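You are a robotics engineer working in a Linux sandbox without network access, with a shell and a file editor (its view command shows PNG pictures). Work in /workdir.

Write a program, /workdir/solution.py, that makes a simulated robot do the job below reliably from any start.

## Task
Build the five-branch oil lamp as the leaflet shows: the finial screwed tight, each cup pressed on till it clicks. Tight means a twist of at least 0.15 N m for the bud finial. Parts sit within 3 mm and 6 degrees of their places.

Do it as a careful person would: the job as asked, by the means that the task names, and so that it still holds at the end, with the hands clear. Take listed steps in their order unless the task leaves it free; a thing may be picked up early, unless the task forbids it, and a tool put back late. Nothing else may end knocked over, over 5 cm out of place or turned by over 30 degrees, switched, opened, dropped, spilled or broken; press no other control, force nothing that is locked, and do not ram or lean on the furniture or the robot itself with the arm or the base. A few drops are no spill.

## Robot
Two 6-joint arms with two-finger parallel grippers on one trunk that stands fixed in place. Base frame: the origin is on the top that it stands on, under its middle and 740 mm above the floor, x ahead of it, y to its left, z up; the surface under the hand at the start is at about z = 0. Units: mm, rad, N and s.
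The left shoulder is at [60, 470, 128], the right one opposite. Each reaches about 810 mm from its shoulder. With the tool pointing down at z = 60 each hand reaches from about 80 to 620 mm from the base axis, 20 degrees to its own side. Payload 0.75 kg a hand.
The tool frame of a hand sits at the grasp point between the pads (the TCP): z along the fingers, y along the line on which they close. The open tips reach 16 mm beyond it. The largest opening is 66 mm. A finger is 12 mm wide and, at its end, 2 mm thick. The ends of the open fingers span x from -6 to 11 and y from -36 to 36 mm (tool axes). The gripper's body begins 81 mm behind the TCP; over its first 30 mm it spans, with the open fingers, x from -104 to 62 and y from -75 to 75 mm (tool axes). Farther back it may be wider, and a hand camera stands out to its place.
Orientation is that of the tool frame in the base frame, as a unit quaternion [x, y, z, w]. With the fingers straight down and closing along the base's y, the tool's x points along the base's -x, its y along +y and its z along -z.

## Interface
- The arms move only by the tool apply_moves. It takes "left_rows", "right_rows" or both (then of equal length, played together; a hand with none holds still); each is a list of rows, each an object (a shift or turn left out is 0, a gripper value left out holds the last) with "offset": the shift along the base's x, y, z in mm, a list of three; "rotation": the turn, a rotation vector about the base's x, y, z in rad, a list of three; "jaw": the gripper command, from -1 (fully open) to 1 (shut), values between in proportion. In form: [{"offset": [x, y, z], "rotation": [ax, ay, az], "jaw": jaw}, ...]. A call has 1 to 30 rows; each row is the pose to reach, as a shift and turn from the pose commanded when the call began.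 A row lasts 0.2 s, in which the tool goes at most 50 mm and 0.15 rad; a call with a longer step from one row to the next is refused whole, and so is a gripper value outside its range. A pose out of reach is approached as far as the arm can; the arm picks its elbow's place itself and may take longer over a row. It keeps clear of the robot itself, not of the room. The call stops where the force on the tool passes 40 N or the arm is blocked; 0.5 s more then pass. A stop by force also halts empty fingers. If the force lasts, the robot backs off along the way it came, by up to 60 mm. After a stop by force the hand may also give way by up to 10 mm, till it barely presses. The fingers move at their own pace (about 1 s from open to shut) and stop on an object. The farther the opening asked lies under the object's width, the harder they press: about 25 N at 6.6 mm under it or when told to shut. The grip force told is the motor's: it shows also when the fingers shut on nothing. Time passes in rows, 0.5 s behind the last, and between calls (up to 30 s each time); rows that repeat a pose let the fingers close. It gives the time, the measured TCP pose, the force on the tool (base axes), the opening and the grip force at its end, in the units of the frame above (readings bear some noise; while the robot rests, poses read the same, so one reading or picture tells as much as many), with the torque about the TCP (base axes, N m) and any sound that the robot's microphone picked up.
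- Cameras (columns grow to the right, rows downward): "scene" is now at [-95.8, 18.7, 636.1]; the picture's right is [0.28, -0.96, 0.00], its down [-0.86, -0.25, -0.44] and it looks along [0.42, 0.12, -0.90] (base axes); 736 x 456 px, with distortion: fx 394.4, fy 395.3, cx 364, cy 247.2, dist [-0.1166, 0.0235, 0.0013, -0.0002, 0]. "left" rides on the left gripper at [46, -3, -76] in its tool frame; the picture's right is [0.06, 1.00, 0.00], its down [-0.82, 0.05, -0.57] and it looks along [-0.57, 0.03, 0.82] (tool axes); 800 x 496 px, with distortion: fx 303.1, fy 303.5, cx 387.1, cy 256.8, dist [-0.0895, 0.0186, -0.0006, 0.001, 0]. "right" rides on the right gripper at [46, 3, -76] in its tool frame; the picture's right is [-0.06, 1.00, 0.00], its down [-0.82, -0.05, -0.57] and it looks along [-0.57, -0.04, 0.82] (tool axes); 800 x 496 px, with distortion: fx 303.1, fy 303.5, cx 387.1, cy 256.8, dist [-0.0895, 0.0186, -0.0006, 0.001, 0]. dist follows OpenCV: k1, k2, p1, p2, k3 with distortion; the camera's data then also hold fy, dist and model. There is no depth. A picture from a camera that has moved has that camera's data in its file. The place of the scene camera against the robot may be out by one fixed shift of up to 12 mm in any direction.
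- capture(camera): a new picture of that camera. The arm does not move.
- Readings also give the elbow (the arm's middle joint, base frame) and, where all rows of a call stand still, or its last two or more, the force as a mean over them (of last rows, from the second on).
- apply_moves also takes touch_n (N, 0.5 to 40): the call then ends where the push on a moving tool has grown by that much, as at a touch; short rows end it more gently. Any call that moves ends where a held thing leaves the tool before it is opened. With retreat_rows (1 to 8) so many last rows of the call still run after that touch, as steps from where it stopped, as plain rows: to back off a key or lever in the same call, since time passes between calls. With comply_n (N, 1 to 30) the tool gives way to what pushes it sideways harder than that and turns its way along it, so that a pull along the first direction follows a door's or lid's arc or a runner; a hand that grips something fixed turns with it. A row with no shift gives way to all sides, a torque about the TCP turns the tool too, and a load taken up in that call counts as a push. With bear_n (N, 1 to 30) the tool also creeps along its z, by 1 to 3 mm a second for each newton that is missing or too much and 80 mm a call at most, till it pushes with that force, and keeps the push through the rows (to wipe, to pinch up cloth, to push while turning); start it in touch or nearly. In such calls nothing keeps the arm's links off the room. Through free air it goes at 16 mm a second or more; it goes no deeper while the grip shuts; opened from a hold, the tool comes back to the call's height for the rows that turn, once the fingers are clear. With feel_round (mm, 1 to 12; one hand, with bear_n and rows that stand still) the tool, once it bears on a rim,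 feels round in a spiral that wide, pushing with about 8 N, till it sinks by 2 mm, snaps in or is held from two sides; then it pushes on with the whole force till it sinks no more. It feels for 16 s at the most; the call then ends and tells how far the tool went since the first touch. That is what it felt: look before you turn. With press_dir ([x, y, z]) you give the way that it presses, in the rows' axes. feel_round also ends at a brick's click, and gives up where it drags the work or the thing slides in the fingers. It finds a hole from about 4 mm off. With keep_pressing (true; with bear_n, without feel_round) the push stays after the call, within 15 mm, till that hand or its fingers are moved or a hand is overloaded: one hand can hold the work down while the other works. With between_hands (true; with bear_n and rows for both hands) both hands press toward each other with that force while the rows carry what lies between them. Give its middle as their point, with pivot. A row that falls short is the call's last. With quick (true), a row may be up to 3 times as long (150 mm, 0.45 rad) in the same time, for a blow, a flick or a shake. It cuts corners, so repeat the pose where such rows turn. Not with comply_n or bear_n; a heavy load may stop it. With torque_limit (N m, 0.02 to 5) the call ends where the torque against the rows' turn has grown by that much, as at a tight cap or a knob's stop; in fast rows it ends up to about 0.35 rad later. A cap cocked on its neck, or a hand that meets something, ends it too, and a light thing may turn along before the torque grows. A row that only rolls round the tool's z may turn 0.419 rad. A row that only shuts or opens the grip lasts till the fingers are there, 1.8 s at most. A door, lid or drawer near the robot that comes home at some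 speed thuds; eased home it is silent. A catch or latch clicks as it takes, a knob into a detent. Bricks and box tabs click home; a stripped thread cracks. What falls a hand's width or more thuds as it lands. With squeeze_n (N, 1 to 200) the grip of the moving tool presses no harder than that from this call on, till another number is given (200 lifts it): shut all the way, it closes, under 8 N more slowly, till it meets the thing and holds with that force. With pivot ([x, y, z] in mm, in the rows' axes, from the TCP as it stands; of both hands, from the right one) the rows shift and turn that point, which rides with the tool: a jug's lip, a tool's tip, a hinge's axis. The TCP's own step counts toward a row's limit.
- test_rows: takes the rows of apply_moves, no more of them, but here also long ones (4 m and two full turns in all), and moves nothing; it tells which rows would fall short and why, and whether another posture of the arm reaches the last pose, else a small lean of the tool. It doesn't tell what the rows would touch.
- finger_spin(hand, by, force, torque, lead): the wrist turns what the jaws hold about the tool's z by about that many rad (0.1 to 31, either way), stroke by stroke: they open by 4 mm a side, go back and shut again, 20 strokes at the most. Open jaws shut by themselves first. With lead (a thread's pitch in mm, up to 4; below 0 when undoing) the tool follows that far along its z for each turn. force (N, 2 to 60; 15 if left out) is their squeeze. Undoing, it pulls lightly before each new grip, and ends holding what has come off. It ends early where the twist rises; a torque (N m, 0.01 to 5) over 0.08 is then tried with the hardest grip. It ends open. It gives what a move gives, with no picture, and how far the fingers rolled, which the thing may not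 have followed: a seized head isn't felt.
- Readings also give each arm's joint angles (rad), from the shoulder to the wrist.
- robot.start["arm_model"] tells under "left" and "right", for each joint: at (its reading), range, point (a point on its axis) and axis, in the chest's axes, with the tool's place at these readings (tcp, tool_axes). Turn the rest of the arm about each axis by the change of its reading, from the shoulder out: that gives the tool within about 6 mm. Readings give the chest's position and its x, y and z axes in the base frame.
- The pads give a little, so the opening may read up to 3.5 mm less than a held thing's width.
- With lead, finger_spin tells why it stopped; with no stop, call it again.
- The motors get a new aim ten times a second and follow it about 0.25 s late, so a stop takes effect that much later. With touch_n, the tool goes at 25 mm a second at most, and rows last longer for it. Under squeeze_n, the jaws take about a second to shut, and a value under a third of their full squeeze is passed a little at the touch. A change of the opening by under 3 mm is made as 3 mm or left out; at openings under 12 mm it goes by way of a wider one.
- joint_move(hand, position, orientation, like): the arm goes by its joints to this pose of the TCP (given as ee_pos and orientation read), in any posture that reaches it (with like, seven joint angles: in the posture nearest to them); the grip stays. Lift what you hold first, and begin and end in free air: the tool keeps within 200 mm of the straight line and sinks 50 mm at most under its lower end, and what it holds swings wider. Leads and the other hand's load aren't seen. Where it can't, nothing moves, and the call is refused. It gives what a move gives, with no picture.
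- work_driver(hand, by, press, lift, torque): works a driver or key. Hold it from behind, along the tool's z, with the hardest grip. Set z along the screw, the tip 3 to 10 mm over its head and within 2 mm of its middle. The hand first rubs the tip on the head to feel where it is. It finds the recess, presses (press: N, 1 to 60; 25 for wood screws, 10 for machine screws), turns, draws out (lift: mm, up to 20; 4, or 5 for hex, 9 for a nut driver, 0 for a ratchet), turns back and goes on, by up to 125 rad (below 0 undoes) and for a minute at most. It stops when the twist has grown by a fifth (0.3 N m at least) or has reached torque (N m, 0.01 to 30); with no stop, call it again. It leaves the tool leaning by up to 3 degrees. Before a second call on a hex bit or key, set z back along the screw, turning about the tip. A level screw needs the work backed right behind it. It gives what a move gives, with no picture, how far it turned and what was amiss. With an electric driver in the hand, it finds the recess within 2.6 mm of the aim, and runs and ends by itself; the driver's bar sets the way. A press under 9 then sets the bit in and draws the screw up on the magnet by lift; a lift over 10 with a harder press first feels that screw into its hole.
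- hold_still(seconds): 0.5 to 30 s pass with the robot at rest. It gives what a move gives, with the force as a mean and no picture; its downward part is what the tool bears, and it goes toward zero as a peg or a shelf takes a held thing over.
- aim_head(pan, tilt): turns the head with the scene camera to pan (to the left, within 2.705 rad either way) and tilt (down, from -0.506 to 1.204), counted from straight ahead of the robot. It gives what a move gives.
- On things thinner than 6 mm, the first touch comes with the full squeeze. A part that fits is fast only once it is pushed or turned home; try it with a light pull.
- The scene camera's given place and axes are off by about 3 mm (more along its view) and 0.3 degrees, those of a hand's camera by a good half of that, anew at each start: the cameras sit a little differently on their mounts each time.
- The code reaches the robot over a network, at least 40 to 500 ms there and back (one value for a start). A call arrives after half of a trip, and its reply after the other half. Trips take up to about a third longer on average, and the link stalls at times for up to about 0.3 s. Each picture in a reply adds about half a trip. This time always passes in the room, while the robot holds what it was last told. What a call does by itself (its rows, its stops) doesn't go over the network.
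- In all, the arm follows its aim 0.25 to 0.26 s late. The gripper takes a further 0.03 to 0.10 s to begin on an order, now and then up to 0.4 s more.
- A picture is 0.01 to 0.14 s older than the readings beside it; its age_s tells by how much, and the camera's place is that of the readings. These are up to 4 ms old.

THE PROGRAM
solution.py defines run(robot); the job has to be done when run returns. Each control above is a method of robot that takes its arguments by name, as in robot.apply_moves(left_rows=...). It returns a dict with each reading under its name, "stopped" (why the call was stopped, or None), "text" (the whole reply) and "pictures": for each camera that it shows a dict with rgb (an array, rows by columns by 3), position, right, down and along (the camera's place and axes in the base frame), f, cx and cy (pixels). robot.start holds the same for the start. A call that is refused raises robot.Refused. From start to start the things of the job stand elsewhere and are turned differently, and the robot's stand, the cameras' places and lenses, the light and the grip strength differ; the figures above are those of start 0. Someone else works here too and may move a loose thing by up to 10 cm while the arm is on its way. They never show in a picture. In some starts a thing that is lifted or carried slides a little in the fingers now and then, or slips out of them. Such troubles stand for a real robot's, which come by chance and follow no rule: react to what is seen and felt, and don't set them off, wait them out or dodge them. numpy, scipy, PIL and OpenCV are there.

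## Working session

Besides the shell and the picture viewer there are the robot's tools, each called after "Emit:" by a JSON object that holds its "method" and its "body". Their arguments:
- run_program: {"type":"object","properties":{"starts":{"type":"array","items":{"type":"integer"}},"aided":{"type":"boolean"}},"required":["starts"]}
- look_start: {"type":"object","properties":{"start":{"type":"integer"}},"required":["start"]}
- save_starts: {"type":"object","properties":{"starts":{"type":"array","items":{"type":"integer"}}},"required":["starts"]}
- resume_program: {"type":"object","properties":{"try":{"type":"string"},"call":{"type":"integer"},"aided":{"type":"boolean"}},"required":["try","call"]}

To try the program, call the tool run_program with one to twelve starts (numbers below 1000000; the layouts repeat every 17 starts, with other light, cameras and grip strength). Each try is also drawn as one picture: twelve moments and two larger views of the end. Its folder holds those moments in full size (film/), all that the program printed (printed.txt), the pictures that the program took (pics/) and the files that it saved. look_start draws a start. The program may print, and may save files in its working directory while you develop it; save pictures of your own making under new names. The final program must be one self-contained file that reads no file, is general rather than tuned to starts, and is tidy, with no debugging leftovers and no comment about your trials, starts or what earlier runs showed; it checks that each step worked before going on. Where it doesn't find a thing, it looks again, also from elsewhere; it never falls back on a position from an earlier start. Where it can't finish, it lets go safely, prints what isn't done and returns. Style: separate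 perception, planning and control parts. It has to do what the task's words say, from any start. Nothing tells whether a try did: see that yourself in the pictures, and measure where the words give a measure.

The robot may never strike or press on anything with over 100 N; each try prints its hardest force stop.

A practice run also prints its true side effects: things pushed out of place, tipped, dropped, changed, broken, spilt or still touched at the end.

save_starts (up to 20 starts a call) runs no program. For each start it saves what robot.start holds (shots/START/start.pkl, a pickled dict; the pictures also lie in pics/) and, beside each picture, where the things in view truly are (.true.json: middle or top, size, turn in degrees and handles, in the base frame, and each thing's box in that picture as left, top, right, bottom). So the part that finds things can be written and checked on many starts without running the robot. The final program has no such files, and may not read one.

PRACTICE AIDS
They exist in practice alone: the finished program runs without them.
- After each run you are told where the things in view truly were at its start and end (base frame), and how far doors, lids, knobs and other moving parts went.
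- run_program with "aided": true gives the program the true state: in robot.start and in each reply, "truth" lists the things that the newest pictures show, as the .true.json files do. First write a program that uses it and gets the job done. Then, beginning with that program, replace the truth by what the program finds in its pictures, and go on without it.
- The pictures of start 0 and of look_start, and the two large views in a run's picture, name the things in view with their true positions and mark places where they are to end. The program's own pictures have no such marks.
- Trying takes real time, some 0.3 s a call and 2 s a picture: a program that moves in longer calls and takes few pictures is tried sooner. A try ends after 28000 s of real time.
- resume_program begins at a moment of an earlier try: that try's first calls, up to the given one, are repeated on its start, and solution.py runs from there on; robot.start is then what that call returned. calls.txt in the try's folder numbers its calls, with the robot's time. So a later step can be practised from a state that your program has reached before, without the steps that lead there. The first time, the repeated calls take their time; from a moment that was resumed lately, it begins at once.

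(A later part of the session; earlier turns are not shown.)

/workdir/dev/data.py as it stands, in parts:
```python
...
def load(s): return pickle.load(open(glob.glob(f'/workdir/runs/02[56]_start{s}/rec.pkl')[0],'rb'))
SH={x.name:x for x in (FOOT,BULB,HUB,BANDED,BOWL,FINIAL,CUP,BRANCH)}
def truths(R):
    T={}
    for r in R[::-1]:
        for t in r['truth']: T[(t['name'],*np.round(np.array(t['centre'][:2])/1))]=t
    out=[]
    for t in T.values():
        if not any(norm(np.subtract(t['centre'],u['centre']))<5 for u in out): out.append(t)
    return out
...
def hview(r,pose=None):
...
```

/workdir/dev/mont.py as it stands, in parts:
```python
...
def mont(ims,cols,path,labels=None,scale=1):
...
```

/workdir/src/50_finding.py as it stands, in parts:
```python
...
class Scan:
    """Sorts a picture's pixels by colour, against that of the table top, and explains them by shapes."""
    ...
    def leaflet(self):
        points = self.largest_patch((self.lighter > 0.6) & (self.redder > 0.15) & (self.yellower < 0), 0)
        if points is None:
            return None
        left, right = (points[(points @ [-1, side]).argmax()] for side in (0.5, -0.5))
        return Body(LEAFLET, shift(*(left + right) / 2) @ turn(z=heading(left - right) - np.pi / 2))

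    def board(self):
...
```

```bash
cd /workdir; cat src/50_finding.py src/70_control.py
```

```text
# ======================================================================================
# Perception, part 2: finding things whose place is not known
# ======================================================================================


def within_reach(points):
    gaps = [norm(points[..., :2] - shoulder[:2], axis=-1) for shoulder in SHOULDERS.values()]
    return (np.min(gaps, axis=0) < 760) & (points[..., 0] > -90) & (abs(points[..., 1]) < 830)


def resting(shape, attitude, place, level=0.0):
    """The shape in that attitude, with its middle over the place and its lowest point on the level."""
    x, y = place[:2] - apply(attitude, shape.middle)[:2]
    return Body(shape, shift(x, y, level - apply(attitude, shape.points)[:, 2].min()) @ attitude)


def stands_plainly(body):
    """Whether the body is in its usual rest on the table itself."""
    return body.world[2, :3] @ body.shape.rests[0][2, :3] > 0.997 and body.points[:, 2].min() < 3


def resting_doubt(body, sideways, spin):
    height, tilt = (0.2, 0.004) if stands_plainly(body) else (2.0, 0.1)
    turnable = body.shape.period or 0.1 < lean(body.world) < 3
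    return body.doubt([sideways, sideways, height], [tilt, tilt, spin * bool(turnable)], shift(*body.middle))


def spin_to_fit(body, views, scenery=(), bodies=None):
    """Turns a body with sockets or facets about its axis to where they meet the pictures best."""
    poses = [body.pose @ turn(z=angle) for angle in evenly(7, body.shape.period) - body.shape.period * 3 / 7]
    outcomes = []
    for body.pose in poses:
        fit = Fit(views, bodies or [body], [body.doubt([0.5, 0.5, 0], [0, 0, 0.06])], scenery).refine([(3, 2, 1)])
        outcomes.append((fit.support()[0], body.pose))
    body.pose = max(outcomes, key=lambda outcome: outcome[0])[1]


def silhouette(view, body):
    """The body's soft mask in the picture, and the pixel at the mask's top left corner."""
    local = apply(inverse(view.world), body.points)
    pixels = np.clip(view.to_pixels(local), -40, view.size + 40)
    gap = int(np.clip(7 * view.focal[0] / max(local[:, 2].mean(), 1), 2, 20)) + 1
    corner = np.int32(np.floor(pixels.min(0))) - gap - 1
    columns, rows = np.int32(2 * (pixels - corner) + 1).T
    mask = np.zeros([(cells.max() // 2 + gap + 2) * 2 for cells in (rows, columns)], np.uint8)
    mask[rows, columns] = 1
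    mask = cv2.morphologyEx(mask, cv2.MORPH_CLOSE, cv2.getStructuringElement(cv2.MORPH_ELLIPSE, (4 * gap + 1,) * 2))
    return cv2.resize(np.float32(mask), None, fx=0.5, fy=0.5, interpolation=cv2.INTER_AREA), corner


class Scan:
    """Sorts a picture's pixels by colour, against that of the table top, and explains them by shapes."""

    PAD = 160
    SMALLEST_PATCH = 230.0  # square mm
    LEAST_MERIT = 0.85

    def __init__(self, view):
        self.view = view
        red, green, blue = cv2.split(np.log(cv2.GaussianBlur(np.float32(view.rgb), (0, 0), 0.7) + 8))
        colours = cv2.merge([red - green, green - blue, red])
        grid = np.mgrid[4:view.size[0]:12, 4:view.size[1]:12].reshape(2, -1).T
        columns, rows = grid[within_reach(view.on_level(grid, 0))].T
        samples = colours[rows, columns]
        greener_half = samples[samples[:, 0] <= np.median(samples[:, 0])]
        self.redder, self.yellower, self.lighter = cv2.split(colours - np.median(greener_half, axis=0))
        self.evidence = None

    def largest_patch(self, mask, level):
        """The outline, cast on a level, of the largest patch that reaches into the working area."""
        mask = cv2.morphologyEx(np.uint8(mask), cv2.MORPH_OPEN, np.ones((5, 5)))
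        contours = cv2.findContours(mask, cv2.RETR_EXTERNAL, cv2.CHAIN_APPROX_SIMPLE)[0]
        for contour in sorted(contours, key=cv2.contourArea, reverse=True):
            points = self.view.on_level(contour[:, 0], level)
            if cv2.contourArea(contour) > 1500 and (norm(points[:, :2] - [350, 0], axis=1) < 400).any():
                return points[:, :2]
        return None

    def leaflet(self):
        points = self.largest_patch((self.lighter > 0.6) & (self.redder > 0.15) & (self.yellower < 0), 0)
        if points is None:
            return None
        left, right = (points[(points @ [-1, side]).argmax()] for side in (0.5, -0.5))
        return Body(LEAFLET, shift(*(left + right) / 2) @ turn(z=heading(left - right) - np.pi / 2))

    def board(self):
        points = self.largest_patch((self.redder > 0.33) & (abs(self.yellower - 0.22) < 0.15), BOARD_TOP)
        if points is None:
            return None
        middle, sides, angle = cv2.minAreaRect(np.float32(points))
        board = Body(BOARD, shift(*middle) @ turn(z=np.radians(angle + 90 * (sides[0] > sides[1]))))
        Fit([self.view], [board], [board.doubt([7, 12, 0], [0, 0, 0.03])]).solve()
        return board

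    def region(self, body):
        mask = np.zeros(self.view.size[::-1], np.uint8)
        points = body.points[self.view.shows(body.points, border=-60)]
        return cv2.fillConvexPoly(mask, cv2.convexHull(np.int32(self.view.project(points) + 0.5)), 1) \
            if len(points) else mask

    def weigh_pixels(self, scenery):
        """Evidence for unknown brass: 1 for it, -1 against it, 0 where a pixel tells nothing."""
        evidence = ramp(self.redder, 0.12, 0.36) + ramp(self.redder + self.yellower, 0.25, 0.7) - 1
        for body in scenery + self.view.screens:
            if body.shape is BOARD:
                evidence = np.where(self.region(body), 2 * ramp(self.yellower, 0.28, 0.46) - 1, evidence)
            elif body.shape not in KIT:
                evidence[self.region(body) > 0] = 0
        self.evidence = np.pad(np.float32(evidence), self.PAD)
        for body in scenery:
            if body.shape in KIT and self.view.shows(body.points).any():
                self.explain(body)

    def window(self, corner, shape):
        column, row = np.maximum(corner + self.PAD, 0)
        return self.evidence[row:row + shape[0], column:column + shape[1]]

    def explain(self, body):
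        mask, corner = silhouette(self.view, body)
        self.window(corner, mask.shape)[cv2.dilate(mask, np.ones((5, 5))) > 0.5] = 0

    def cover(self, body):
        """The evidence within the body's silhouette, and the silhouette's area."""
        mask, corner = silhouette(self.view, body)
        return (self.window(corner, mask.shape) * mask).sum(), mask.sum()

    def largest_unexplained(self):
        """The place of the largest patch of unknown brass, half its extent in pixels, and its mask."""
        brass = cv2.morphologyEx(np.uint8(self.evidence > 0.3), cv2.MORPH_OPEN, np.ones((3, 3)))
        _, labels, boxes, centres = cv2.connectedComponentsWithStats(brass)
        places = self.view.on_level(centres - self.PAD, 15)
        depths = apply(inverse(self.view.world), places)[:, 2]
        areas = boxes[:, 4] * (depths / self.view.focal[0]) ** 2 * within_reach(places)
        areas[0] = 0
        best = areas.argmax()
        return (places[best], boxes[best, 2:4] // 2, labels == best) if areas[best] > self.SMALLEST_PATCH else None

    def slide(self, body, leeway):
        """Shifts the body on its level to where its silhouette covers the most evidence."""
        mask, corner = silhouette(self.view, body)
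        sums = cv2.matchTemplate(self.window(corner - leeway, mask.shape + 2 * leeway[::-1]), mask, cv2.TM_CCORR)
        _, gain, _, at = cv2.minMaxLoc(sums)
        middle = body.middle
        body.pose = shift(*self.view.on_level(self.view.project(middle) + at - leeway, middle[2])[0] - middle) @ body.pose
        return gain

    def guesses(self, place, leeway, shapes, near_board):
        """For each shape and way to rest the best placing on a patch; the likeliest come first."""
        found = []
        for shape in shapes:
            ways = [(rest, level) for rest in shape.rests for level in (0, BOARD_TOP)[:1 + near_board]]
            if shape is BRANCH and near_board:
                ways.append((np.eye(4), BOARD_TOP - TENON_LENGTH))
            for rest, level in ways:
                count = 24 if shape is BRANCH else 12 if 0.1 < lean(rest) < 3 else 1
                bodies = [resting(shape, turn(z=yaw) @ rest, place, level) for yaw in evenly(count)]
                gains = np.array([self.slide(body, leeway) for body in bodies])
                peaks = (gains >= np.roll(gains, 1)) & (gains >= np.roll(gains, -1))
                found += [(gains[k], bodies[k]) for k in np.flatnonzero(peaks)]
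        found.sort(key=lambda guess: -guess[0] * (1.15 if stands_plainly(guess[1]) else 1))
        gain, first = found[0]
        return [body for other, body in found if other >= 0.7 * gain and norm(body.middle - first.middle) < 30][:7]

    def merit(self, body, area, scenery, witnesses):
        """Fits a guess to the pictures and tells how well it explains them."""
        witnesses = [view for view in witnesses if view is not self.view and view.shows(body.middle)
                     and not view.hidden(body.middle[None], scenery)[0]]
        views = [self.view] + sorted(witnesses, key=lambda view: norm(view.world[:3, 3] - body.middle))[:3]
        Fit(views, [body], [resting_doubt(body, 2.5, 0.1)], scenery).search().refine([(3, 2)])
        if body.shape is HUB:
            spin_to_fit(body, views, scenery)
        fit = Fit(views, [body], [resting_doubt(body, 1.5, 0.05)], scenery).refine([(1.5, 1)])
        gain, own_area = self.cover(body)
        return gain / max(area, own_area) + fit.support()[0] - 0.12 * (not stands_plainly(body))

    def parts(self, wanted, scenery, witnesses=()):
        """Bodies for as many of the wanted shapes as the picture shows besides the scenery."""
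        self.weigh_pixels(scenery)
        spots = []
        while len(spots) < len(wanted) + 4 and (patch := self.largest_unexplained()):
            place, extent, mask = patch
            near_board = any(body.shape is BOARD and body.distance(place) < 35 for body in scenery)
            guesses = self.guesses(place, np.minimum(extent + 8, 80), dict.fromkeys(wanted), near_board)
            area = self.cover(guesses[0])[1]
            spots.append(sorted(((self.merit(body, area, scenery, witnesses), body) for body in guesses),
                                key=lambda guess: -guess[0]))
            merit, body = spots[-1][0]
            if merit > self.LEAST_MERIT:
                self.explain(body)
            else:
                self.evidence[mask] = 0
        self.spots = spots
        table = [[next((guess for guess in spot if guess[1].shape is shape), (0, None)) for shape in wanted]
                 for spot in spots]
        merits = np.reshape([[guess[0] for guess in row] for row in table], (len(spots), len(wanted)))
        pairs = zip(*linear_sum_assignment(np.maximum(merits, self.LEAST_MERIT), maximize=True))
        return [table[spot][k][1] for spot, k in pairs if merits[spot, k] > self.LEAST_MERIT]
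# ======================================================================================
# Control, part 1: driving one soft arm
# ======================================================================================


class Setback(Exception):
    """A step did not go as meant; it may be tried again after a fresh look."""


class Arm:
    """Keeps track of one arm and leads it so that the tool, not just the command, arrives."""

    ROW_SHIFT, ROW_TURN, MOST_ROWS = 40.0, 0.135, 30
    BREAKAWAY = 0.0008  # the joint motion that is worth taking up the whole of a joint's friction for

    def __init__(self, robot, name):
        self.robot, self.name = robot, name
        self.linkage = Linkage(SHOULDERS[name])
        self.offsets = np.zeros(6)  # true less measured joint angles
        self.hand = Body(PALM, np.eye(4))
        self.read(robot.start)
        self.aim = self.measured + self.sag(self.joints)
        self.given_mount = inverse(self.pose) @ camera_pose(robot.start["pictures"][name])
        self.mount = self.given_mount

    @property
    def joints(self):
        return self.measured + self.offsets

    @property
    def pose(self):
        return self.hand.pose

    @property
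    def lag(self):
        """How far each joint's command lies beyond what merely bears the arm's weight."""
        return self.aim - self.sag(self.joints) - self.measured

    def levers(self, joints):
        upper = self.linkage.UPPER_ARM * np.sin(joints[1] + self.linkage.CROOK)
        fore = self.linkage.FOREARM * np.sin(joints[1] + joints[2])
        return upper + fore, fore

    def sag(self, joints):
        shoulder, elbow = self.levers(joints)
        return np.array([0, -4.5e-5 * shoulder, -1.9e-5 * elbow, 0, 0, 0])

    def friction(self, joints):
        """The lag that each joint can be trusted to bear without moving."""
        return 0.00085 * np.array([1, 5 + 0.033 * self.levers(joints)[0], 6, 1, 1, 1])

    def locate(self, measured_pose):
        self.measured = self.linkage.joints(measured_pose)
        self.hand.pose = self.linkage.pose(self.joints)

    def read(self, reply):
        position, orientation, self.opening, force, torque = (
            reply[f"{self.name}_{key}"] for key in ("ee_pos", "orientation", "opening", "wrist_force", "wrist_torque"))
        self.force, self.torque = np.array(force, float), np.array(torque, float)
        self.heard = " ".join(line for line in reply["text"].splitlines() if line.startswith("heard"))
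        self.locate(from_twist([*position, *Rotation.from_quat(orientation).as_rotvec()]))

    def bodies(self):
        upper, fore, tool = self.linkage.frames(self.joints)
        return [Body(UPPER_ARM, upper), Body(FOREARM, fore), Body(PALM, tool)] + [
            Body(shape, tool @ shift(y=side * self.opening / 2)) for side, shape in FINGERS.items()]

    def send(self, aims, opening=None):
        for first in range(0, len(aims), self.MOST_ROWS):
            chunk, begin = aims[first:first + self.MOST_ROWS], self.linkage.pose(self.aim)
            steps = [difference(self.linkage.pose(aim), begin).tolist() for aim in chunk]
            rows = [{"offset": step[:3], "rotation": step[3:]} for step in steps]
            if opening is not None:
                rows[0]["jaw"] = float(np.clip(1 - 2 * opening / OPEN, -1, 1))
            reply = self.robot.apply_moves(**{f"{self.name}_rows": rows})
            self.read(reply)
            self.aim = chunk[-1]
            if reply["stopped"]:
                self.aim = self.aim - self.lag
                raise Setback(reply["stopped"])

    def follow(self, path, opening=None, touching=False):
        """Leads the joints along the path; the command runs ahead by what sag and friction take."""
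        lag, before, aims = self.lag, self.joints, []
        for joints in path:
            friction = self.friction(joints)
            lag = np.clip(lag + friction * (joints - before) / self.BREAKAWAY,
                          np.minimum(lag, -friction), np.maximum(lag, friction))
            aims.append(joints - self.offsets + self.sag(joints) + lag)
            before = joints
        self.send(self.in_rows(aims), opening)
        if not touching:
            self.aim = self.aim - self.excess()

    def in_rows(self, aims):
        """Splits those steps between commands that are too long for one row."""
        rows = [self.aim]
        for aim in aims:
            step = difference(self.linkage.pose(aim), self.linkage.pose(rows[-1]))
            count = int(max(norm(step[:3]) / 48, norm(step[3:]) / 0.146)) + 1
            rows.extend(np.linspace(rows[-1], aim, count + 1)[1:])
        return rows[1:]

    def excess(self):
        """The part of the lag that friction does not account for."""
        friction = self.friction(self.joints)
        return self.lag - np.clip(self.lag, -friction, friction)

    def swing(self, goal, opening=None):
        """Moves straight in joint space, easing in and out."""
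        probes = [self.linkage.pose(joints) for joints in np.linspace(self.joints, goal, 9)]
        steps = np.array([difference(after, before) for before, after in zip(probes, probes[1:])])
        rows = 8 * max(norm(steps[:, :3], axis=1).max() / self.ROW_SHIFT,
                       norm(steps[:, 3:], axis=1).max() / self.ROW_TURN)
        shares = np.cumsum([0.5] + [1] * int(max(rows - 0.3, 0)) + [0.6, 0.2, 0])
        self.follow(self.joints + np.outer(shares / shares[-1], goal - self.joints), opening)

    def glide(self, goal, pace=15.0, **how):
        """Moves the tool on a straight line, by so many mm a row."""
        step = difference(goal, self.pose)
        if norm(step[3:]) < 0.005:
            step[3:] = 0
        count = int(max(norm(step[:3]) / pace, norm(step[3:]) / self.ROW_TURN)) + 1
        shares = np.minimum(np.arange(1, count + 2) / count, 1)
        self.follow(self.linkage.joints(np.array([displaced(self.pose, share * step) for share in shares])), **how)

    def look(self):
        picture = self.robot.capture(camera=self.name)["pictures"][self.name]
        self.locate(camera_pose(picture) @ inverse(self.given_mount))
        view = View(picture, self.pose @ self.mount)
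        view.screens = self.bodies()[3:]
        return view
```

```bash
cd /workdir; cat dev/core.py dev/data.py dev/ref.py dev/t_find.py dev/par.sh dev/ref4.py; cat solution.py; cat dev/exp.py dev/lib0.py dev/arm1.py
```

```text
import glob,os,pickle,sys,time,json
sys.path.insert(0,'/workdir/dev')
for f in sorted(glob.glob('/workdir/src/*.py')): exec(compile(open(f).read(),f,'exec'))
from mont import mont
np.set_printoptions(precision=2,suppress=True,linewidth=170)
def overlay(view,outlines,k=2,box=None,flip=True):
    im=cv2.resize(view.rgb,None,fx=k,fy=k,interpolation=cv2.INTER_CUBIC)
    for o in outlines:
        if o.view is not view: continue
        ok=(abs(o.misses())<1)&(o.trust>0.08) if o.targets is not None else np.ones(len(o.points),bool)
        for u,g,kind in zip(o.pixels(),ok,o.kinds):
            cv2.circle(im,tuple(np.int32(((u+.5)*k-.5)*16)),18,[(0,255,255),(0,0,255),(0,255,0)][kind] if g else (255,0,0),-1,cv2.LINE_AA,4)
    if box is not None:
        x0,y0,x1,y1=np.int32(np.maximum(box,0)*k); im=im[y0:y1,x0:x1]
    return im[::-1,::-1] if flip else im
def zoom(view,outlines,pts,size=400,pad=12,flip=True):
    u=view.project(pts); u=np.clip(u,0,view.size); c=(u.min(0)+u.max(0))/2; r=(u.max(0)-u.min(0)).max()/2+pad
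    k=size/(2*r); im=cv2.warpAffine(view.rgb,np.array([[k,0,size/2-k*c[0]],[0,k,size/2-k*c[1]]]),(size,size),flags=cv2.INTER_CUBIC)
    for o in outlines:
        if o.view is not view: continue
        ok=(abs(o.misses())<1)&(o.trust>0.08) if o.targets is not None else np.ones(len(o.points),bool)
        for p,g,kind in zip(o.pixels(),ok,o.kinds):
            cv2.circle(im,tuple(np.int32(((p-c)*k+size/2)*16)),16,[(0,255,255),(0,0,255),(0,255,0)][kind] if g else (255,0,0),-1,cv2.LINE_AA,4)
    return np.ascontiguousarray(im[::-1,::-1]) if flip else im
from core import *
def load(s): return pickle.load(open(glob.glob(f'/workdir/runs/02[56]_start{s}/rec.pkl')[0],'rb'))
SH={x.name:x for x in (FOOT,BULB,HUB,BANDED,BOWL,FINIAL,CUP,BRANCH)}
def truths(R):
    T={}
    for r in R[::-1]:
        for t in r['truth']: T[(t['name'],*np.round(np.array(t['centre'][:2])/1))]=t
    out=[]
    for t in T.values():
        if not any(norm(np.subtract(t['centre'],u['centre']))<5 for u in out): out.append(t)
    return out
def tbody(t):
    S=SH[t['name']]
    if S is BRANCH:
        if t['tilt']!=15: return None
        return Body(S,shift(*t['centre'])@turn(z=np.radians(t['yaw']))@turn(y=np.radians(15))@shift(-36,0,-10.15))
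    return Body(S,shift(*t['centre'][:2],0)@turn(z=np.radians(t['yaw'])))
LK={h:Linkage(SHOULDERS[h]) for h in SHOULDERS}
def hview(r,pose=None):
    v=View(r['pic'],camera_pose(r['pic']))
    if r['cam']!='scene':
        m=r['mount'][r['cam']]; v.measured=LK[r['cam']].joints(v.pose@inverse(m))
        v.screens=[Body(s,inverse(m)@shift(y=33*k),v) for k,s in FINGERS.items()]
    if pose is not None: v.pose=pose
    v.cam=r['cam']; v.tag=r['tag']
    return v
from data import *
SIG=np.r_[.03,.015,.015,.07,.02,.035,2,2,2,.004,.004,.004]
def cam(h,m,q,x): return LK[h].pose(q+x[:6])@m@from_twist(x[6:])
def doubt(h,m,views,x,L):
    for v in views: v.pose=cam(h,m,v.measured,x)
    return {v:np.array([to_twist(inverse(v.pose)@cam(h,m,v.measured,x+.01*c))/.01 for c in L.T]).T for v in views}
if __name__=='__main__':
  for s in map(int,sys.argv[1:]):
    t0=time.time(); R=load(s); B=[b for b in map(tbody,truths(R)) if b]; V=[hview(r) for r in R]; X={}
    f=Fit(V[:1],B,[V[0].doubt(8,.006)]).solve(); print(s,'scene %.2f'%f.support()[0],f.state[:3]*8)
    for h in LK:
        m=R[0]['mount'][h]; x=np.zeros(12); L=np.diag(SIG); W=[]; sup=[]
        for v in sorted([v for v in V if v.cam==h],key=lambda v:'bdacefgh'.index(v.tag)):
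            f=Fit([v],B,[doubt(h,m,[v],x,L)]).solve(); x=x+L@f.state; v.slopes={}; W.append(v); sup.append(f.support()[0])
            f=Fit(W,B,[doubt(h,m,W,x,np.diag(SIG))]).refine(((2,1.2),)); x=x+SIG*f.state; L=SIG[:,None]*np.linalg.cholesky(np.linalg.inv((f.information-np.eye(12))/50+np.eye(12)))
        print('  ',h,np.degrees(x[:6]),x[6:9],np.degrees(x[9:]),np.array([f.support(view=v)[0] for v in W])); X[h]=x
    pickle.dump(dict(x=X,poses=[v.pose for v in V]),open(f'/workdir/tmp/ref{s}.pkl','wb')); print('   t',round(time.time()-t0))
from data import *
cv2.setNumThreads(1)
for s in map(int,sys.argv[1:]):
    t0=time.process_time(); R=load(s); T=truths(R); v=hview(R[0]); sc=Scan(v); F=[sc.leaflet(),sc.board()]
    P=sc.parts(KIT,F); bad=[]; E=[]
    for t in T:
        b=min(P,key=lambda b:norm(b.middle-t['centre'])); e=norm(b.middle-t['centre'])
        yaw=np.degrees(wrap((heading(b.world[:3,0])-np.radians(t['yaw']))*(5 if b.shape is HUB else 1)))/(5 if b.shape is HUB else 1) if b.shape in(HUB,BRANCH) else 0
        if b.shape.name!=t['name'] or e>20 or abs(yaw)>10 or abs(np.degrees(lean(b.world))-t['tilt'])>10: bad.append((t['name'],t['centre'],t['tilt'],b.shape.name,round(e),round(yaw),round(np.degrees(lean(b.world)))))
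    m=[sp[0][0] for sp in sc.spots]; gap=[sp[0][0]-max([g[0] for g in sp if g[1].shape is not sp[0][1].shape]+[0]) for sp in sc.spots]
    print(s,len(P),'t %.1f'%(time.process_time()-t0),np.sort(m)[:4],'gaps',np.sort(gap)[:3],bad)
#!/bin/bash
export OMP_NUM_THREADS=1 OPENBLAS_NUM_THREADS=1; cd /workdir/dev
python $1 17 18 19 20 21 22 23 24 25 > ../tmp/o1.txt 2>&1 &
python $1 26 27 28 29 30 31 32 33 > ../tmp/o2.txt 2>&1; wait; cat ../tmp/o1.txt ../tmp/o2.txt
from ref import *
from scipy.optimize import least_squares
D=sum([pickle.load(open(f'/workdir/tmp/free{k}.pkl','rb')) for k in 'ab'],[])
G=[[d for d in D if (d['s'],d['h'])==(s,h)] for s in range(17,34) for h in LK]
def gn(res,n):
    x=np.zeros(n)
    for i in range(3):
        r=res(x); J=np.array([(res(x+1e-3*e)-r)/1e-3 for e in np.eye(n)]).T; x=x-np.linalg.solve(J.T@J+np.eye(n),J.T@r+x)
    return x
def tw(h,q,t):
    L=LK[h]; T=shift(*L.shoulder)@turn(t[0],t[1])@turn(z=q[0])@turn(x=t[2])@turn(y=q[1]+L.CROOK)@turn(t[3],0,t[4])@shift(z=L.UPPER_ARM)@turn(y=q[2]-L.CROOK)@shift(z=300)@turn(x=t[5])@turn(z=q[3])@turn(x=t[6])@turn(y=q[4])@turn(x=t[7])@shift(z=L.HAND)@turn(z=q[5]); return T
M={'const':(0,lambda d,q,y:LK[d['h']].pose(q)),
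 'scale':(6,lambda d,q,y:LK[d['h']].pose(q+.01*y*(d['q']-[0,0,1.5,0,1.6,0]))),
 'twist':(8,lambda d,q,y:tw(d['h'],q,.01*y)),
 'base':(6,lambda d,q,y:from_twist(y*[3,3,3,.01,.01,.01])@LK[d['h']].pose(q)),
 'pre-roll':(4,lambda d,q,y:LK[d['h']].pose(np.r_[q[:5],0])@from_twist([5*y[0],5*y[1],0,.03*y[2],.03*y[3],0])@turn(z=q[5])),
 'world rot':(6,lambda d,q,y:displaced(LK[d['h']].pose(q),y*[3,3,3,.03,.03,.03])),
 'tool':(6,lambda d,q,y:LK[d['h']].pose(q)@from_twist(y*[3,3,3,.03,.03,.03])),
}
if __name__=='__main__':
  for name,(n,f) in M.items():
    E=[];X=[]
    for g in G:
        def err(x): return np.array([difference(d['pose']@shift(z=250),f(d,d['q']+SIG[:6]*x[:6],x[12:])@d['m']@from_twist(SIG[6:]*x[6:12])@shift(z=250)) for d in g])
        x=gn(lambda x:(err(x)/[.5,.5,.5,.002,.002,.002]).ravel(),12+n); E.append(err(x)); X.append(x)
    E=np.array(E)*[1,1,1,57.3,57.3,57.3]; print(name,np.sqrt((E**2).mean((0,1))),'params sd',np.std(X,0)[6:]); print('   ',np.sqrt((E[...,:3]**2).mean((1,2))).round(1))
import sys; sys.path.insert(0,'/workdir/dev')
from core import *
def run(robot):
    rec=[]
    A={h:Arm(robot,h) for h in SHOULDERS}
    def cap(c,tag):
        r=robot.capture(camera=c); rec.append(dict(tag=tag,cam=c,pic=r['pictures'][c],truth=r.get('truth'),q={h:a.measured for h,a in A.items()},mount={h:a.given_mount for h,a in A.items()}))
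    try:
        for a in A.values():
            a.swing(a.joints-[0,.13,0,0,0,0]); a.swing(a.linkage.posture(0,250,290))
        robot.aim_head(pan=0,tilt=1.0); cap('scene','scene')
        robot.aim_head(pan=.45,tilt=.95); cap('scene','scene2'); robot.aim_head(pan=0,tilt=1.0)
        for h,a in A.items():
            s=1 if h=='right' else -1
            for tag,(b,r,z,p,w,o) in zip('abcdefgh',((.15,250,290,-.25,0,0),(.95,250,290,-.2,0,0),(.95,400,260,0,0,1.5),(.6,400,260,0,0,-1.3),(.5,430,260,.35,0,-2.4),(.7,240,140,.2,.45,0),(.7,240,140,.2,-.45,0),(.15,380,130,.1,0,-1.4))):
                a.swing(a.linkage.posture(s*b,r,z,p,s*w,s*o)); cap(h,tag)
                if tag=='e': a.swing(a.linkage.posture(s*.6,240,270))
            a.swing(a.linkage.posture(0,250,290))
    finally: pickle.dump(rec,open('rec.pkl','wb'))
from arm1 import *
S=dict(foot=FOOT,bulb=BULB,hub=HUB,banded=BANDED,bowl=BOWL,finial=FINIAL,cup=CUP,branch=BRANCH)
other={'left':'right','right':'left'}
K=np.array([1,1,1,57.3,57.3,57.3])
class Exp(Dev):
    def __init__(s,robot):
        super().__init__(robot); s.hand={h:Frame(s.pose(h)) for h in other}; s.ims=[]
    def note(s,r):
        super().note(r)
        for h in other: s.hand[h].pose=s.pose(h)
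        return r
    def save(s):
        super().save()
        for i in range(0,len(s.ims),20): mont([a for a,b in s.ims[i:i+20]],4,f'z{i//20}.png',[b for a,b in s.ims[i:i+20]])
    def park(s,h): p=[300,-300*lib0.SIDE[h],270]; s.go(h,tool(p,azim(h,p)),joint=True)
    def view(s,h,tag=''):
        p=s.cap(h,tag)['pictures'][h]; v=View(p,s.pose(h)@inverse(s.read(h))@camera_pose(p))
        v.screens=[Body(FINGERS[k],s.pose(g)@shift(0,k*s.last[g+'_opening']/2,0)) for k in(-1,1) for g in other]
        return v
    def find(s,n,near): return min([b for b in truth_bodies(s.truth,S) if b.shape is S[n]],key=lambda b:norm(b.middle[:2]-near[:2]))
    def watch(s,h,P,back=170,tilt=.75,daz=0): s.go(h,tool(P,azim(h,P)+daz,tilt)@shift(46/89*(back-89),0,-76/89*(back-89)),joint=True,hold=2)
    def f(s,h): return np.array(s.last[h+'_wrist_force'])
    def trim(s,h,T,point=(0,0,0),tol=.35,n=8,ztol=1.5):
        for i in range(n+1):
            e=apply(T,point)-apply(s.pose(h),point); print('   trim',e,end='')
            if norm(e[:2])<tol and abs(e[2])<ztol or i==n: break
            s.play(h,[shift(*.7*e)@s.aim[h]]*2)
        print()
    def by(s,h,dx=0,dy=0,dz=0,n=3,hold=1,**k): return s.play(h,[shift(*np.array([dx,dy,dz])*min(1,(i+1)/n))@s.aim[h] for i in range(n+hold)],**k)
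    def pick(s,h,n,near,G,pre=70,**k):
        "G(body)->tool pose"
        b=Body(S[n],shift(*near)); s.go(h,shift(z=pre+60)@G(b),joint=True,jaw=-1)
        s.view(h,'above'); b=s.find(n,near)
        for i in range(3):
            s.go(h,shift(z=pre)@G(b),joint=True); s.go(h,shift(z=6)@G(b),step=15,hold=2); v=s.view(h,'at'); c=s.find(n,b.middle)
            if norm(c.middle-b.middle)<5: break
            print('moved'); s.by(h,dz=pre); b=c
        f=Fit([v],[b],[(b,b.doubt(2.5,[.01,.01,.02]))]).solve(); print('pick',n,f.support(),difference(b.pose,c.pose)*K)
        s.go(h,G(b),step=4); s.trim(h,G(b),tol=.7); s.jaw(h,1,**k); print('opening',s.last[h+'_opening'],s.last[h+'_gripper_force']); b.attach(s.hand[h]); s.by(h,dz=70,n=6)
        v=s.view(h,'held'); o=b.pose; f=Fit([v],[b],[(b,b.doubt(1.5,.03))]).solve(); print('held',f.support(),to_twist(inverse(o)@b.pose)*K); s.ims.append((zoom(v,f.outlines,b.points),'held'))
        return b
    def measure(s,h,b,base,place,tag='',both=True,bodies=None):
        V=[s.view(g,tag) for g in ((h,other[h]) if both else (h,))]; B=[b]+(bodies or [base])
        U=[(base,base.doubt(2,[.015,.015,.01])),(b,b.doubt(.7,.02))]+[(v,v.doubt(2,.008)) for v in V[1:]]
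        for v in V[1:]: Fit([v],B,U[2:]).solve()
        f=Fit(V,B,U).solve(); e=to_twist(inverse(place())@b.world); W=b.world; P=place()
        print(tag,'rel',(W[:3,3]-P[:3,3]),'axis',(W[:2,2])*57.3,'base',base.world[:3,3],base.world[:2,2]*57.3,'sup',[round(f.support(x,v)[0],2) for v in V for x in (b,base)],'F',s.f(h))
        for v in V: s.ims.append((zoom(v,f.outlines,np.r_[b.points,P[None,:3,3]-[0,0,15]]),tag))
        return W[:3,3]-P[:3,3]
    def goal(s,b,place,az,tilt,off):
        T=tool([0,0,0],az,tilt)@b.pose; w=np.cross(T[:3,2],UP); T=turn(*w)@T; T[:3,3]=place()[:3,3]+off; return T@inverse(b.pose)
    def sink(s,h,b,place,until=-5,off=(0,0),n=16):
        for i in range(n):
            e=place()[:3,3]+[*off,0]-b.world[:3,3]; print('   sink',-e,s.f(h))
            if -e[2]<until: return True
            lat=norm(e[:2]); dz=-2 if -e[2]>2+2*lat or lat<.5 else 0
            s.by(h,*(.7*e[:2] if -e[2]>-.7 else (0,0)),dz,n=1,hold=1)
    def stack(s,h,b,foot,tilt,depth,bodies=None,daz=.7):
        R=apply(foot.world,[0,0,200]); place=lambda:foot.world@shift(z=200); G=lambda z:s.goal(b,place,azim(h,R),tilt,[0,0,z])
        s.go(h,shift(*-80*unit(np.r_[R[:2]-lib0.sh(h)[:2],0]))@G(25),joint=True); s.go(h,G(25)); s.watch(other[h],R,daz=daz*lib0.SIDE[other[h]])
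        s.go(h,G(8),step=8,hold=2); s.measure(h,b,foot,place,'first',bodies=bodies); s.sink(h,b,place,-3 if b.shape is FINIAL else -5); s.measure(h,b,foot,place,'in',bodies=bodies)
        if depth:
            s.by(h,dz=-depth,n=int(depth/4)); s.measure(h,b,foot,place,'down',bodies=bodies); s.jaw(h,-1); b.attach(foot); s.view(h,'released'); print(s.truth[:5])
            s.go(h,s.pose(h)@shift(z=-30),step=15); s.by(h,dz=240-s.pose(h)[2,3]); s.park(other[h]); s.park(h)
import numpy as np, time, pickle, cv2
from scipy.spatial.transform import Rotation as Rot
np.set_printoptions(precision=2,suppress=True,linewidth=170)
SIDE={'left':-1,'right':1}
def rx(a): c,s=np.cos(a),np.sin(a); return np.array([[1,0,0],[0,c,-s],[0,s,c]])
def ry(a): c,s=np.cos(a),np.sin(a); return np.array([[c,0,s],[0,1,0],[-s,0,c]])
def rz(a): c,s=np.cos(a),np.sin(a); return np.array([[c,-s,0],[s,c,0],[0,0,1]])
def rv(w): return Rot.from_rotvec(w).as_matrix()
def lg(R): return Rot.from_matrix(R).as_rotvec()
L1=np.hypot(300,59.55); A1=np.arctan2(59.55,300); L2=300.; L3=199.7
def sh(h): return np.array([60.,-470*SIDE[h],128])
def fk(h,q):
    s=SIDE[h]; R0=rz(s*q[0]); e=sh(h)+R0@ry(q[1]+A1)@[0,0,L1]
    R2=R0@ry(q[1]+q[2]); w=e+R2[:,2]*L2
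    R=R2@rz(s*q[3])@ry(q[4])@rz(s*q[5])
    return w+R[:,2]*L3,R
def ik(h,p,R):
    s=SIDE[h]; w=p-R[:,2]*L3-sh(h); a=np.arctan2(w[1],w[0]); r=np.hypot(*w[:2]); d=np.linalg.norm(w)
    if d>L1+L2: return None
    b=np.arccos((d*d-L1*L1-L2*L2)/(2*L1*L2))
    u=np.arctan2(r,w[2])-np.arctan2(L2*np.sin(b),L1+L2*np.cos(b))
    M=(rz(a)@ry(u+b)).T@R
    return np.array([s*a,u-A1,b+A1,s*np.arctan2(M[1,2],M[0,2]),np.arccos(np.clip(M[2,2],-1,1)),s*np.arctan2(M[2,1],-M[2,0])])
def tool(az,tilt=0,roll=0):
    "az: heading that the camera looks to; tilt: fingers lean toward it"
    return rz(az)@ry(np.pi-tilt)@rz(roll)
def azim(h,p): d=np.asarray(p)[:2]-sh(h)[:2]; return np.arctan2(d[1],d[0])
class Dev:
    def __init__(s,robot):
        s.r=robot; s.last=robot.start; s.log=[]; s.truth=robot.start.get('truth')
        s.cmd={h:s.pose(h) for h in SIDE}
    def pose(s,h): return np.array(s.last[h+'_ee_pos'],float),Rot.from_quat(s.last[h+'_orientation']).as_matrix()
    def q(s,h): return np.delete(s.last[h+'_joint angles'],2)
    def rows(s,h,rows,**k):
        r=s.r.apply_moves(**{h+'_rows':rows},**k); s.last=r
        if r['stopped'] or not r['text'].startswith('clock'): print('!!',r['stopped'],r['text'].split('clock')[0])
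        ex=r['text'].split('head pan, tilt')[1].split('\n')[1:]
        if ex: print('++',ex)
        return r
    def move(s,h,p,R=None,jaw=None,step=30,hold=0,**k):
        p0,R0=s.cmd[h]; R=R0 if R is None else R; p=np.array(p,float); d=p-p0; w=lg(R@R0.T)
        n=int(max(np.linalg.norm(d)/step,np.linalg.norm(w)/0.14))+1
        if n+hold>30:
            s.move(h,p0+d/2,rv(w/2)@R0,jaw,step); return s.move(h,p,R,jaw,step,hold,**k)
        rows=[dict(offset=list(d*min(1,(i+1)/n)),rotation=list(w*min(1,(i+1)/n))) for i in range(n+hold)]
        if jaw is not None: rows[0]['jaw']=jaw
        r=s.rows(h,rows,**k); s.cmd[h]=(p,R); return r
    def cap(s,c,tag=''):
        r=s.r.capture(camera=c); p=r['pictures'][c]
        s.log.append(dict(tag=tag,cam=c,pic=p,state={k:v for k,v in s.last.items() if k not in('pictures','text')},truth=r.get('truth')))
        return r
    def save(s): pickle.dump(s.log,open('log.pkl','wb'))
from core import *
from scipy.optimize import least_squares
import lib0
from models0 import M,BR
from cal1 import shapes,NAME
NAME=dict(NAME); NAME['scroll branch']='branch'
def FK(h,q):
    p,R=lib0.fk(h,q);T=shift(*p);T[:3,:3]=R;return T
def IK(h,T): return lib0.ik(h,T[:3,3],T[:3,:3])
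def ok(q): return q is not None and -1.7<q[1]<1.2 and .42<q[2]<2.9 and abs(q[3])<2.9 and .2<q[4]<2.1 and abs(q[5])<3
def tool(p,az,tilt=0,roll=0): return shift(*p)@turn(z=az)@turn(y=np.pi-tilt)@turn(z=roll)
azim=lib0.azim
def truth_bodies(tr,S):
    B=[]
    for t in tr:
        n=NAME.get(t['name'])
        if n is None: continue
        if n=='branch':
            if t['tilt']!=15: continue
            T=shift(*t['centre'])@turn(z=np.radians(t['yaw']))@turn(y=np.radians(15))@shift(-36,0,-11)
        else: T=shift(*t['centre'][:2],t['foot_top_z'][0])@turn(z=np.radians(t['yaw']))
        B.append(Body(S[n],T))
    return B
class Dev:
    def __init__(s,robot,off=None):
        s.r=robot; s.last=robot.start; s.log=[]
        if 'left_ee_pos' not in s.last: s.last=robot.hold_still(seconds=.5)
        s.off=off or {'right':np.radians([1.18,.64,-.57,-3.36,.77,.14]),'left':np.radians([-2.08,-.76,.76,5.53,-.6,1.94])}
        s.aim={h:s.read(h) for h in s.off}
    def read(s,h):
        T=shift(*s.last[h+'_ee_pos']);T[:3,:3]=Rotation.from_quat(s.last[h+'_orientation']).as_matrix();return T
    def q(s,h): return IK(h,s.read(h))
    def pose(s,h): return FK(h,s.q(h)+s.off[h])
    def solve(s,h,T):
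        q=IK(h,T); return None if q is None else q-s.off[h]
    def note(s,r):
        s.last=r
        if r['stopped'] or not r['text'].startswith('clock'): print('!!',r['stopped'],r['text'].split('clock')[0])
        ex=[l for l in r['text'].split('\n') if not l.startswith(('clock','left_','right_','chest','head','left j','right j','truth','stops so far'))]
        if ex: print('++',[e[:400] for e in ex])
        return r
    def play(s,h,poses,jaw=None,**k):
        for i in range(0,len(poses),30):
            rows=[]
            for T in poses[i:i+30]:
                d=difference(T,s.aim[h]); rows.append(dict(offset=list(d[:3]),rotation=list(d[3:])))
            if jaw is not None: rows[0]['jaw']=jaw
            r=s.note(s.r.apply_moves(**{h+'_rows':rows},**k)); s.aim[h]=T
            if 'now the measured' in r['text']: s.aim[h]=s.read(h)
            if r['stopped']: break
        return r
    def go(s,h,T,jaw=None,step=35,hold=0,joint=False,**k):
        q=s.solve(h,T); assert ok(q),(h,q); G=FK(h,q); d=difference(G,s.aim[h]); q0=IK(h,s.aim[h])
        n=int(max(norm(d[:3])/step,norm(d[3:])/.12))+1
        if joint:
            n=max(int(n*1.3),int(abs(q-q0).sum()/.14))+1; P=[FK(h,q0+(q-q0)*(i+1)/n) for i in range(n)]
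        else: P=[displaced(s.aim[h],d*(i+1)/n) for i in range(n)]
        return s.play(h,P+[G]*hold,jaw,**k)
    def settle(s,h,T,tol=.4,n=5,gain=1,say=False):
        G=FK(h,s.solve(h,T))
        for i in range(n+1):
            e=difference(G,s.read(h))
            if say: print('  settle',e*[1,1,1,1000,1000,1000])
            if norm(e[:3])<tol or i==n: break
            s.play(h,[displaced(s.aim[h],e*gain)])
    def jaw(s,h,j,**k): return s.play(h,[s.aim[h]],j,**k)
    def cap(s,c,tag=''):
        r=s.r.capture(camera=c); p=r['pictures'][c]
        s.log.append(dict(tag=tag,cam=c,pic=p,state={k:v for k,v in s.last.items() if k not in('pictures','text','truth')},truth=r.get('truth')))
        s.truth=r.get('truth'); return r
    def save(s): pickle.dump(s.log,open('log.pkl','wb'))
```

View /workdir/start0/pics/000_scene.png

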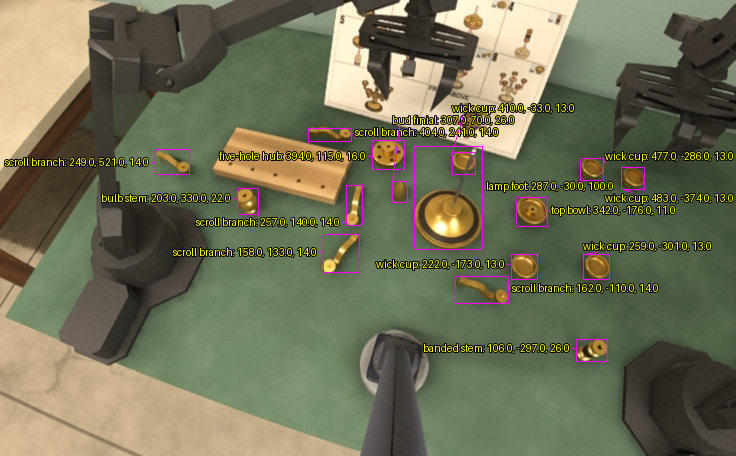

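```bash
cd /workdir/dev; cat > lay.py <<'E'
from data import *
ims=[]
for s in range(17,34):
    R=load(s); T=truths(R); v=hview(R[0]); sc=Scan(v); F=[sc.leaflet(),sc.board()]
    im=np.full((330,520,3),255,np.uint8); P=lambda p:(int(260-p[1]*.38),int(290-p[0]*.38))
    for b in F:
        cv2.polylines(im,[cv2.convexHull(np.int32([P(p) for p in b.points]))],True,(120,120,120))
    for h in SHOULDERS.values():
        for r in (110,510): cv2.circle(im,P(h),int(r*.38),(200,200,200))
    cv2.circle(im,P((0,0)),22,(200,200,200))
    for t in T:
        c=np.array(t['centre']); S=SH[t['name']]
        if S is BRANCH:
            d=np.array([np.cos(np.radians(t['yaw'])),np.sin(np.radians(t['yaw'])),0]); col=(0,0,0) if t['tilt']==15 else (255,0,0)
            cv2.line(im,P(c-40*d),P(c+40*d),col,2); cv2.circle(im,P(c+33*d),4,col)
            if t['tilt']!=15: print(s-17,t['centre'],t['tilt'],t['yaw'])
        else:
            cv2.circle(im,P(c),int(S.high[0]*.38),(0,0,200) if S is CUP else (0,130,0))
            if S is not CUP: cv2.putText(im,{FOOT:'F',BULB:'bu',HUB:'h',BANDED:'ba',BOWL:'bo',FINIAL:'fi'}[S],np.add(P(c),(-5,4)),0,.4,(0,0,0))
    ims.append(im)
mont(ims,4,'../tmp/lay.png',[str(i) for i in range(17)])
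E
python lay.py; cat mont.py
```

```text
2 [271.0, 427.0, 27.0] 5 -25.0
4 [402.0, 240.0, 8.0] 83 117.0
6 [280.0, 355.0, 8.0] 83 -176.0
7 [303.0, 221.0, 27.0] 6 7.0
8 [271.0, 274.0, 16.0] 11 -5.0
8 [372.0, 159.0, 27.0] 6 106.0
9 [249.0, 283.0, 8.0] 83 -105.0
12 [327.0, 437.0, 28.0] 4 0.0
12 [345.0, 226.0, 27.0] 6 160.0
13 [256.0, 294.0, 8.0] 83 -4.0
15 [287.0, 279.0, 8.0] 83 -65.0
16 [230.0, 341.0, 8.0] 83 2.0
16 [445.0, 198.0, 8.0] 83 -175.0
import cv2,numpy as np
def mont(ims,cols,path,labels=None,scale=1):
    h=max(i.shape[0] for i in ims); w=max(i.shape[1] for i in ims)
    rows=(len(ims)+cols-1)//cols; g=np.zeros((rows*h,cols*w,3),np.uint8)
    for k,i in enumerate(ims):
        if i.ndim==2: i=np.dstack([i]*3)
        y,x=k//cols*h,k%cols*w; g[y:y+i.shape[0],x:x+i.shape[1]]=i
        if labels: cv2.putText(g,str(labels[k]),(x+4,y+int(14/scale)),0,0.45/scale,(255,255,255),max(1,int(round(1/scale))))
    if scale!=1: g=cv2.resize(g,None,fx=scale,fy=scale,interpolation=cv2.INTER_AREA if scale<1 else cv2.INTER_CUBIC)
    cv2.imwrite(path,g[...,::-1])
```

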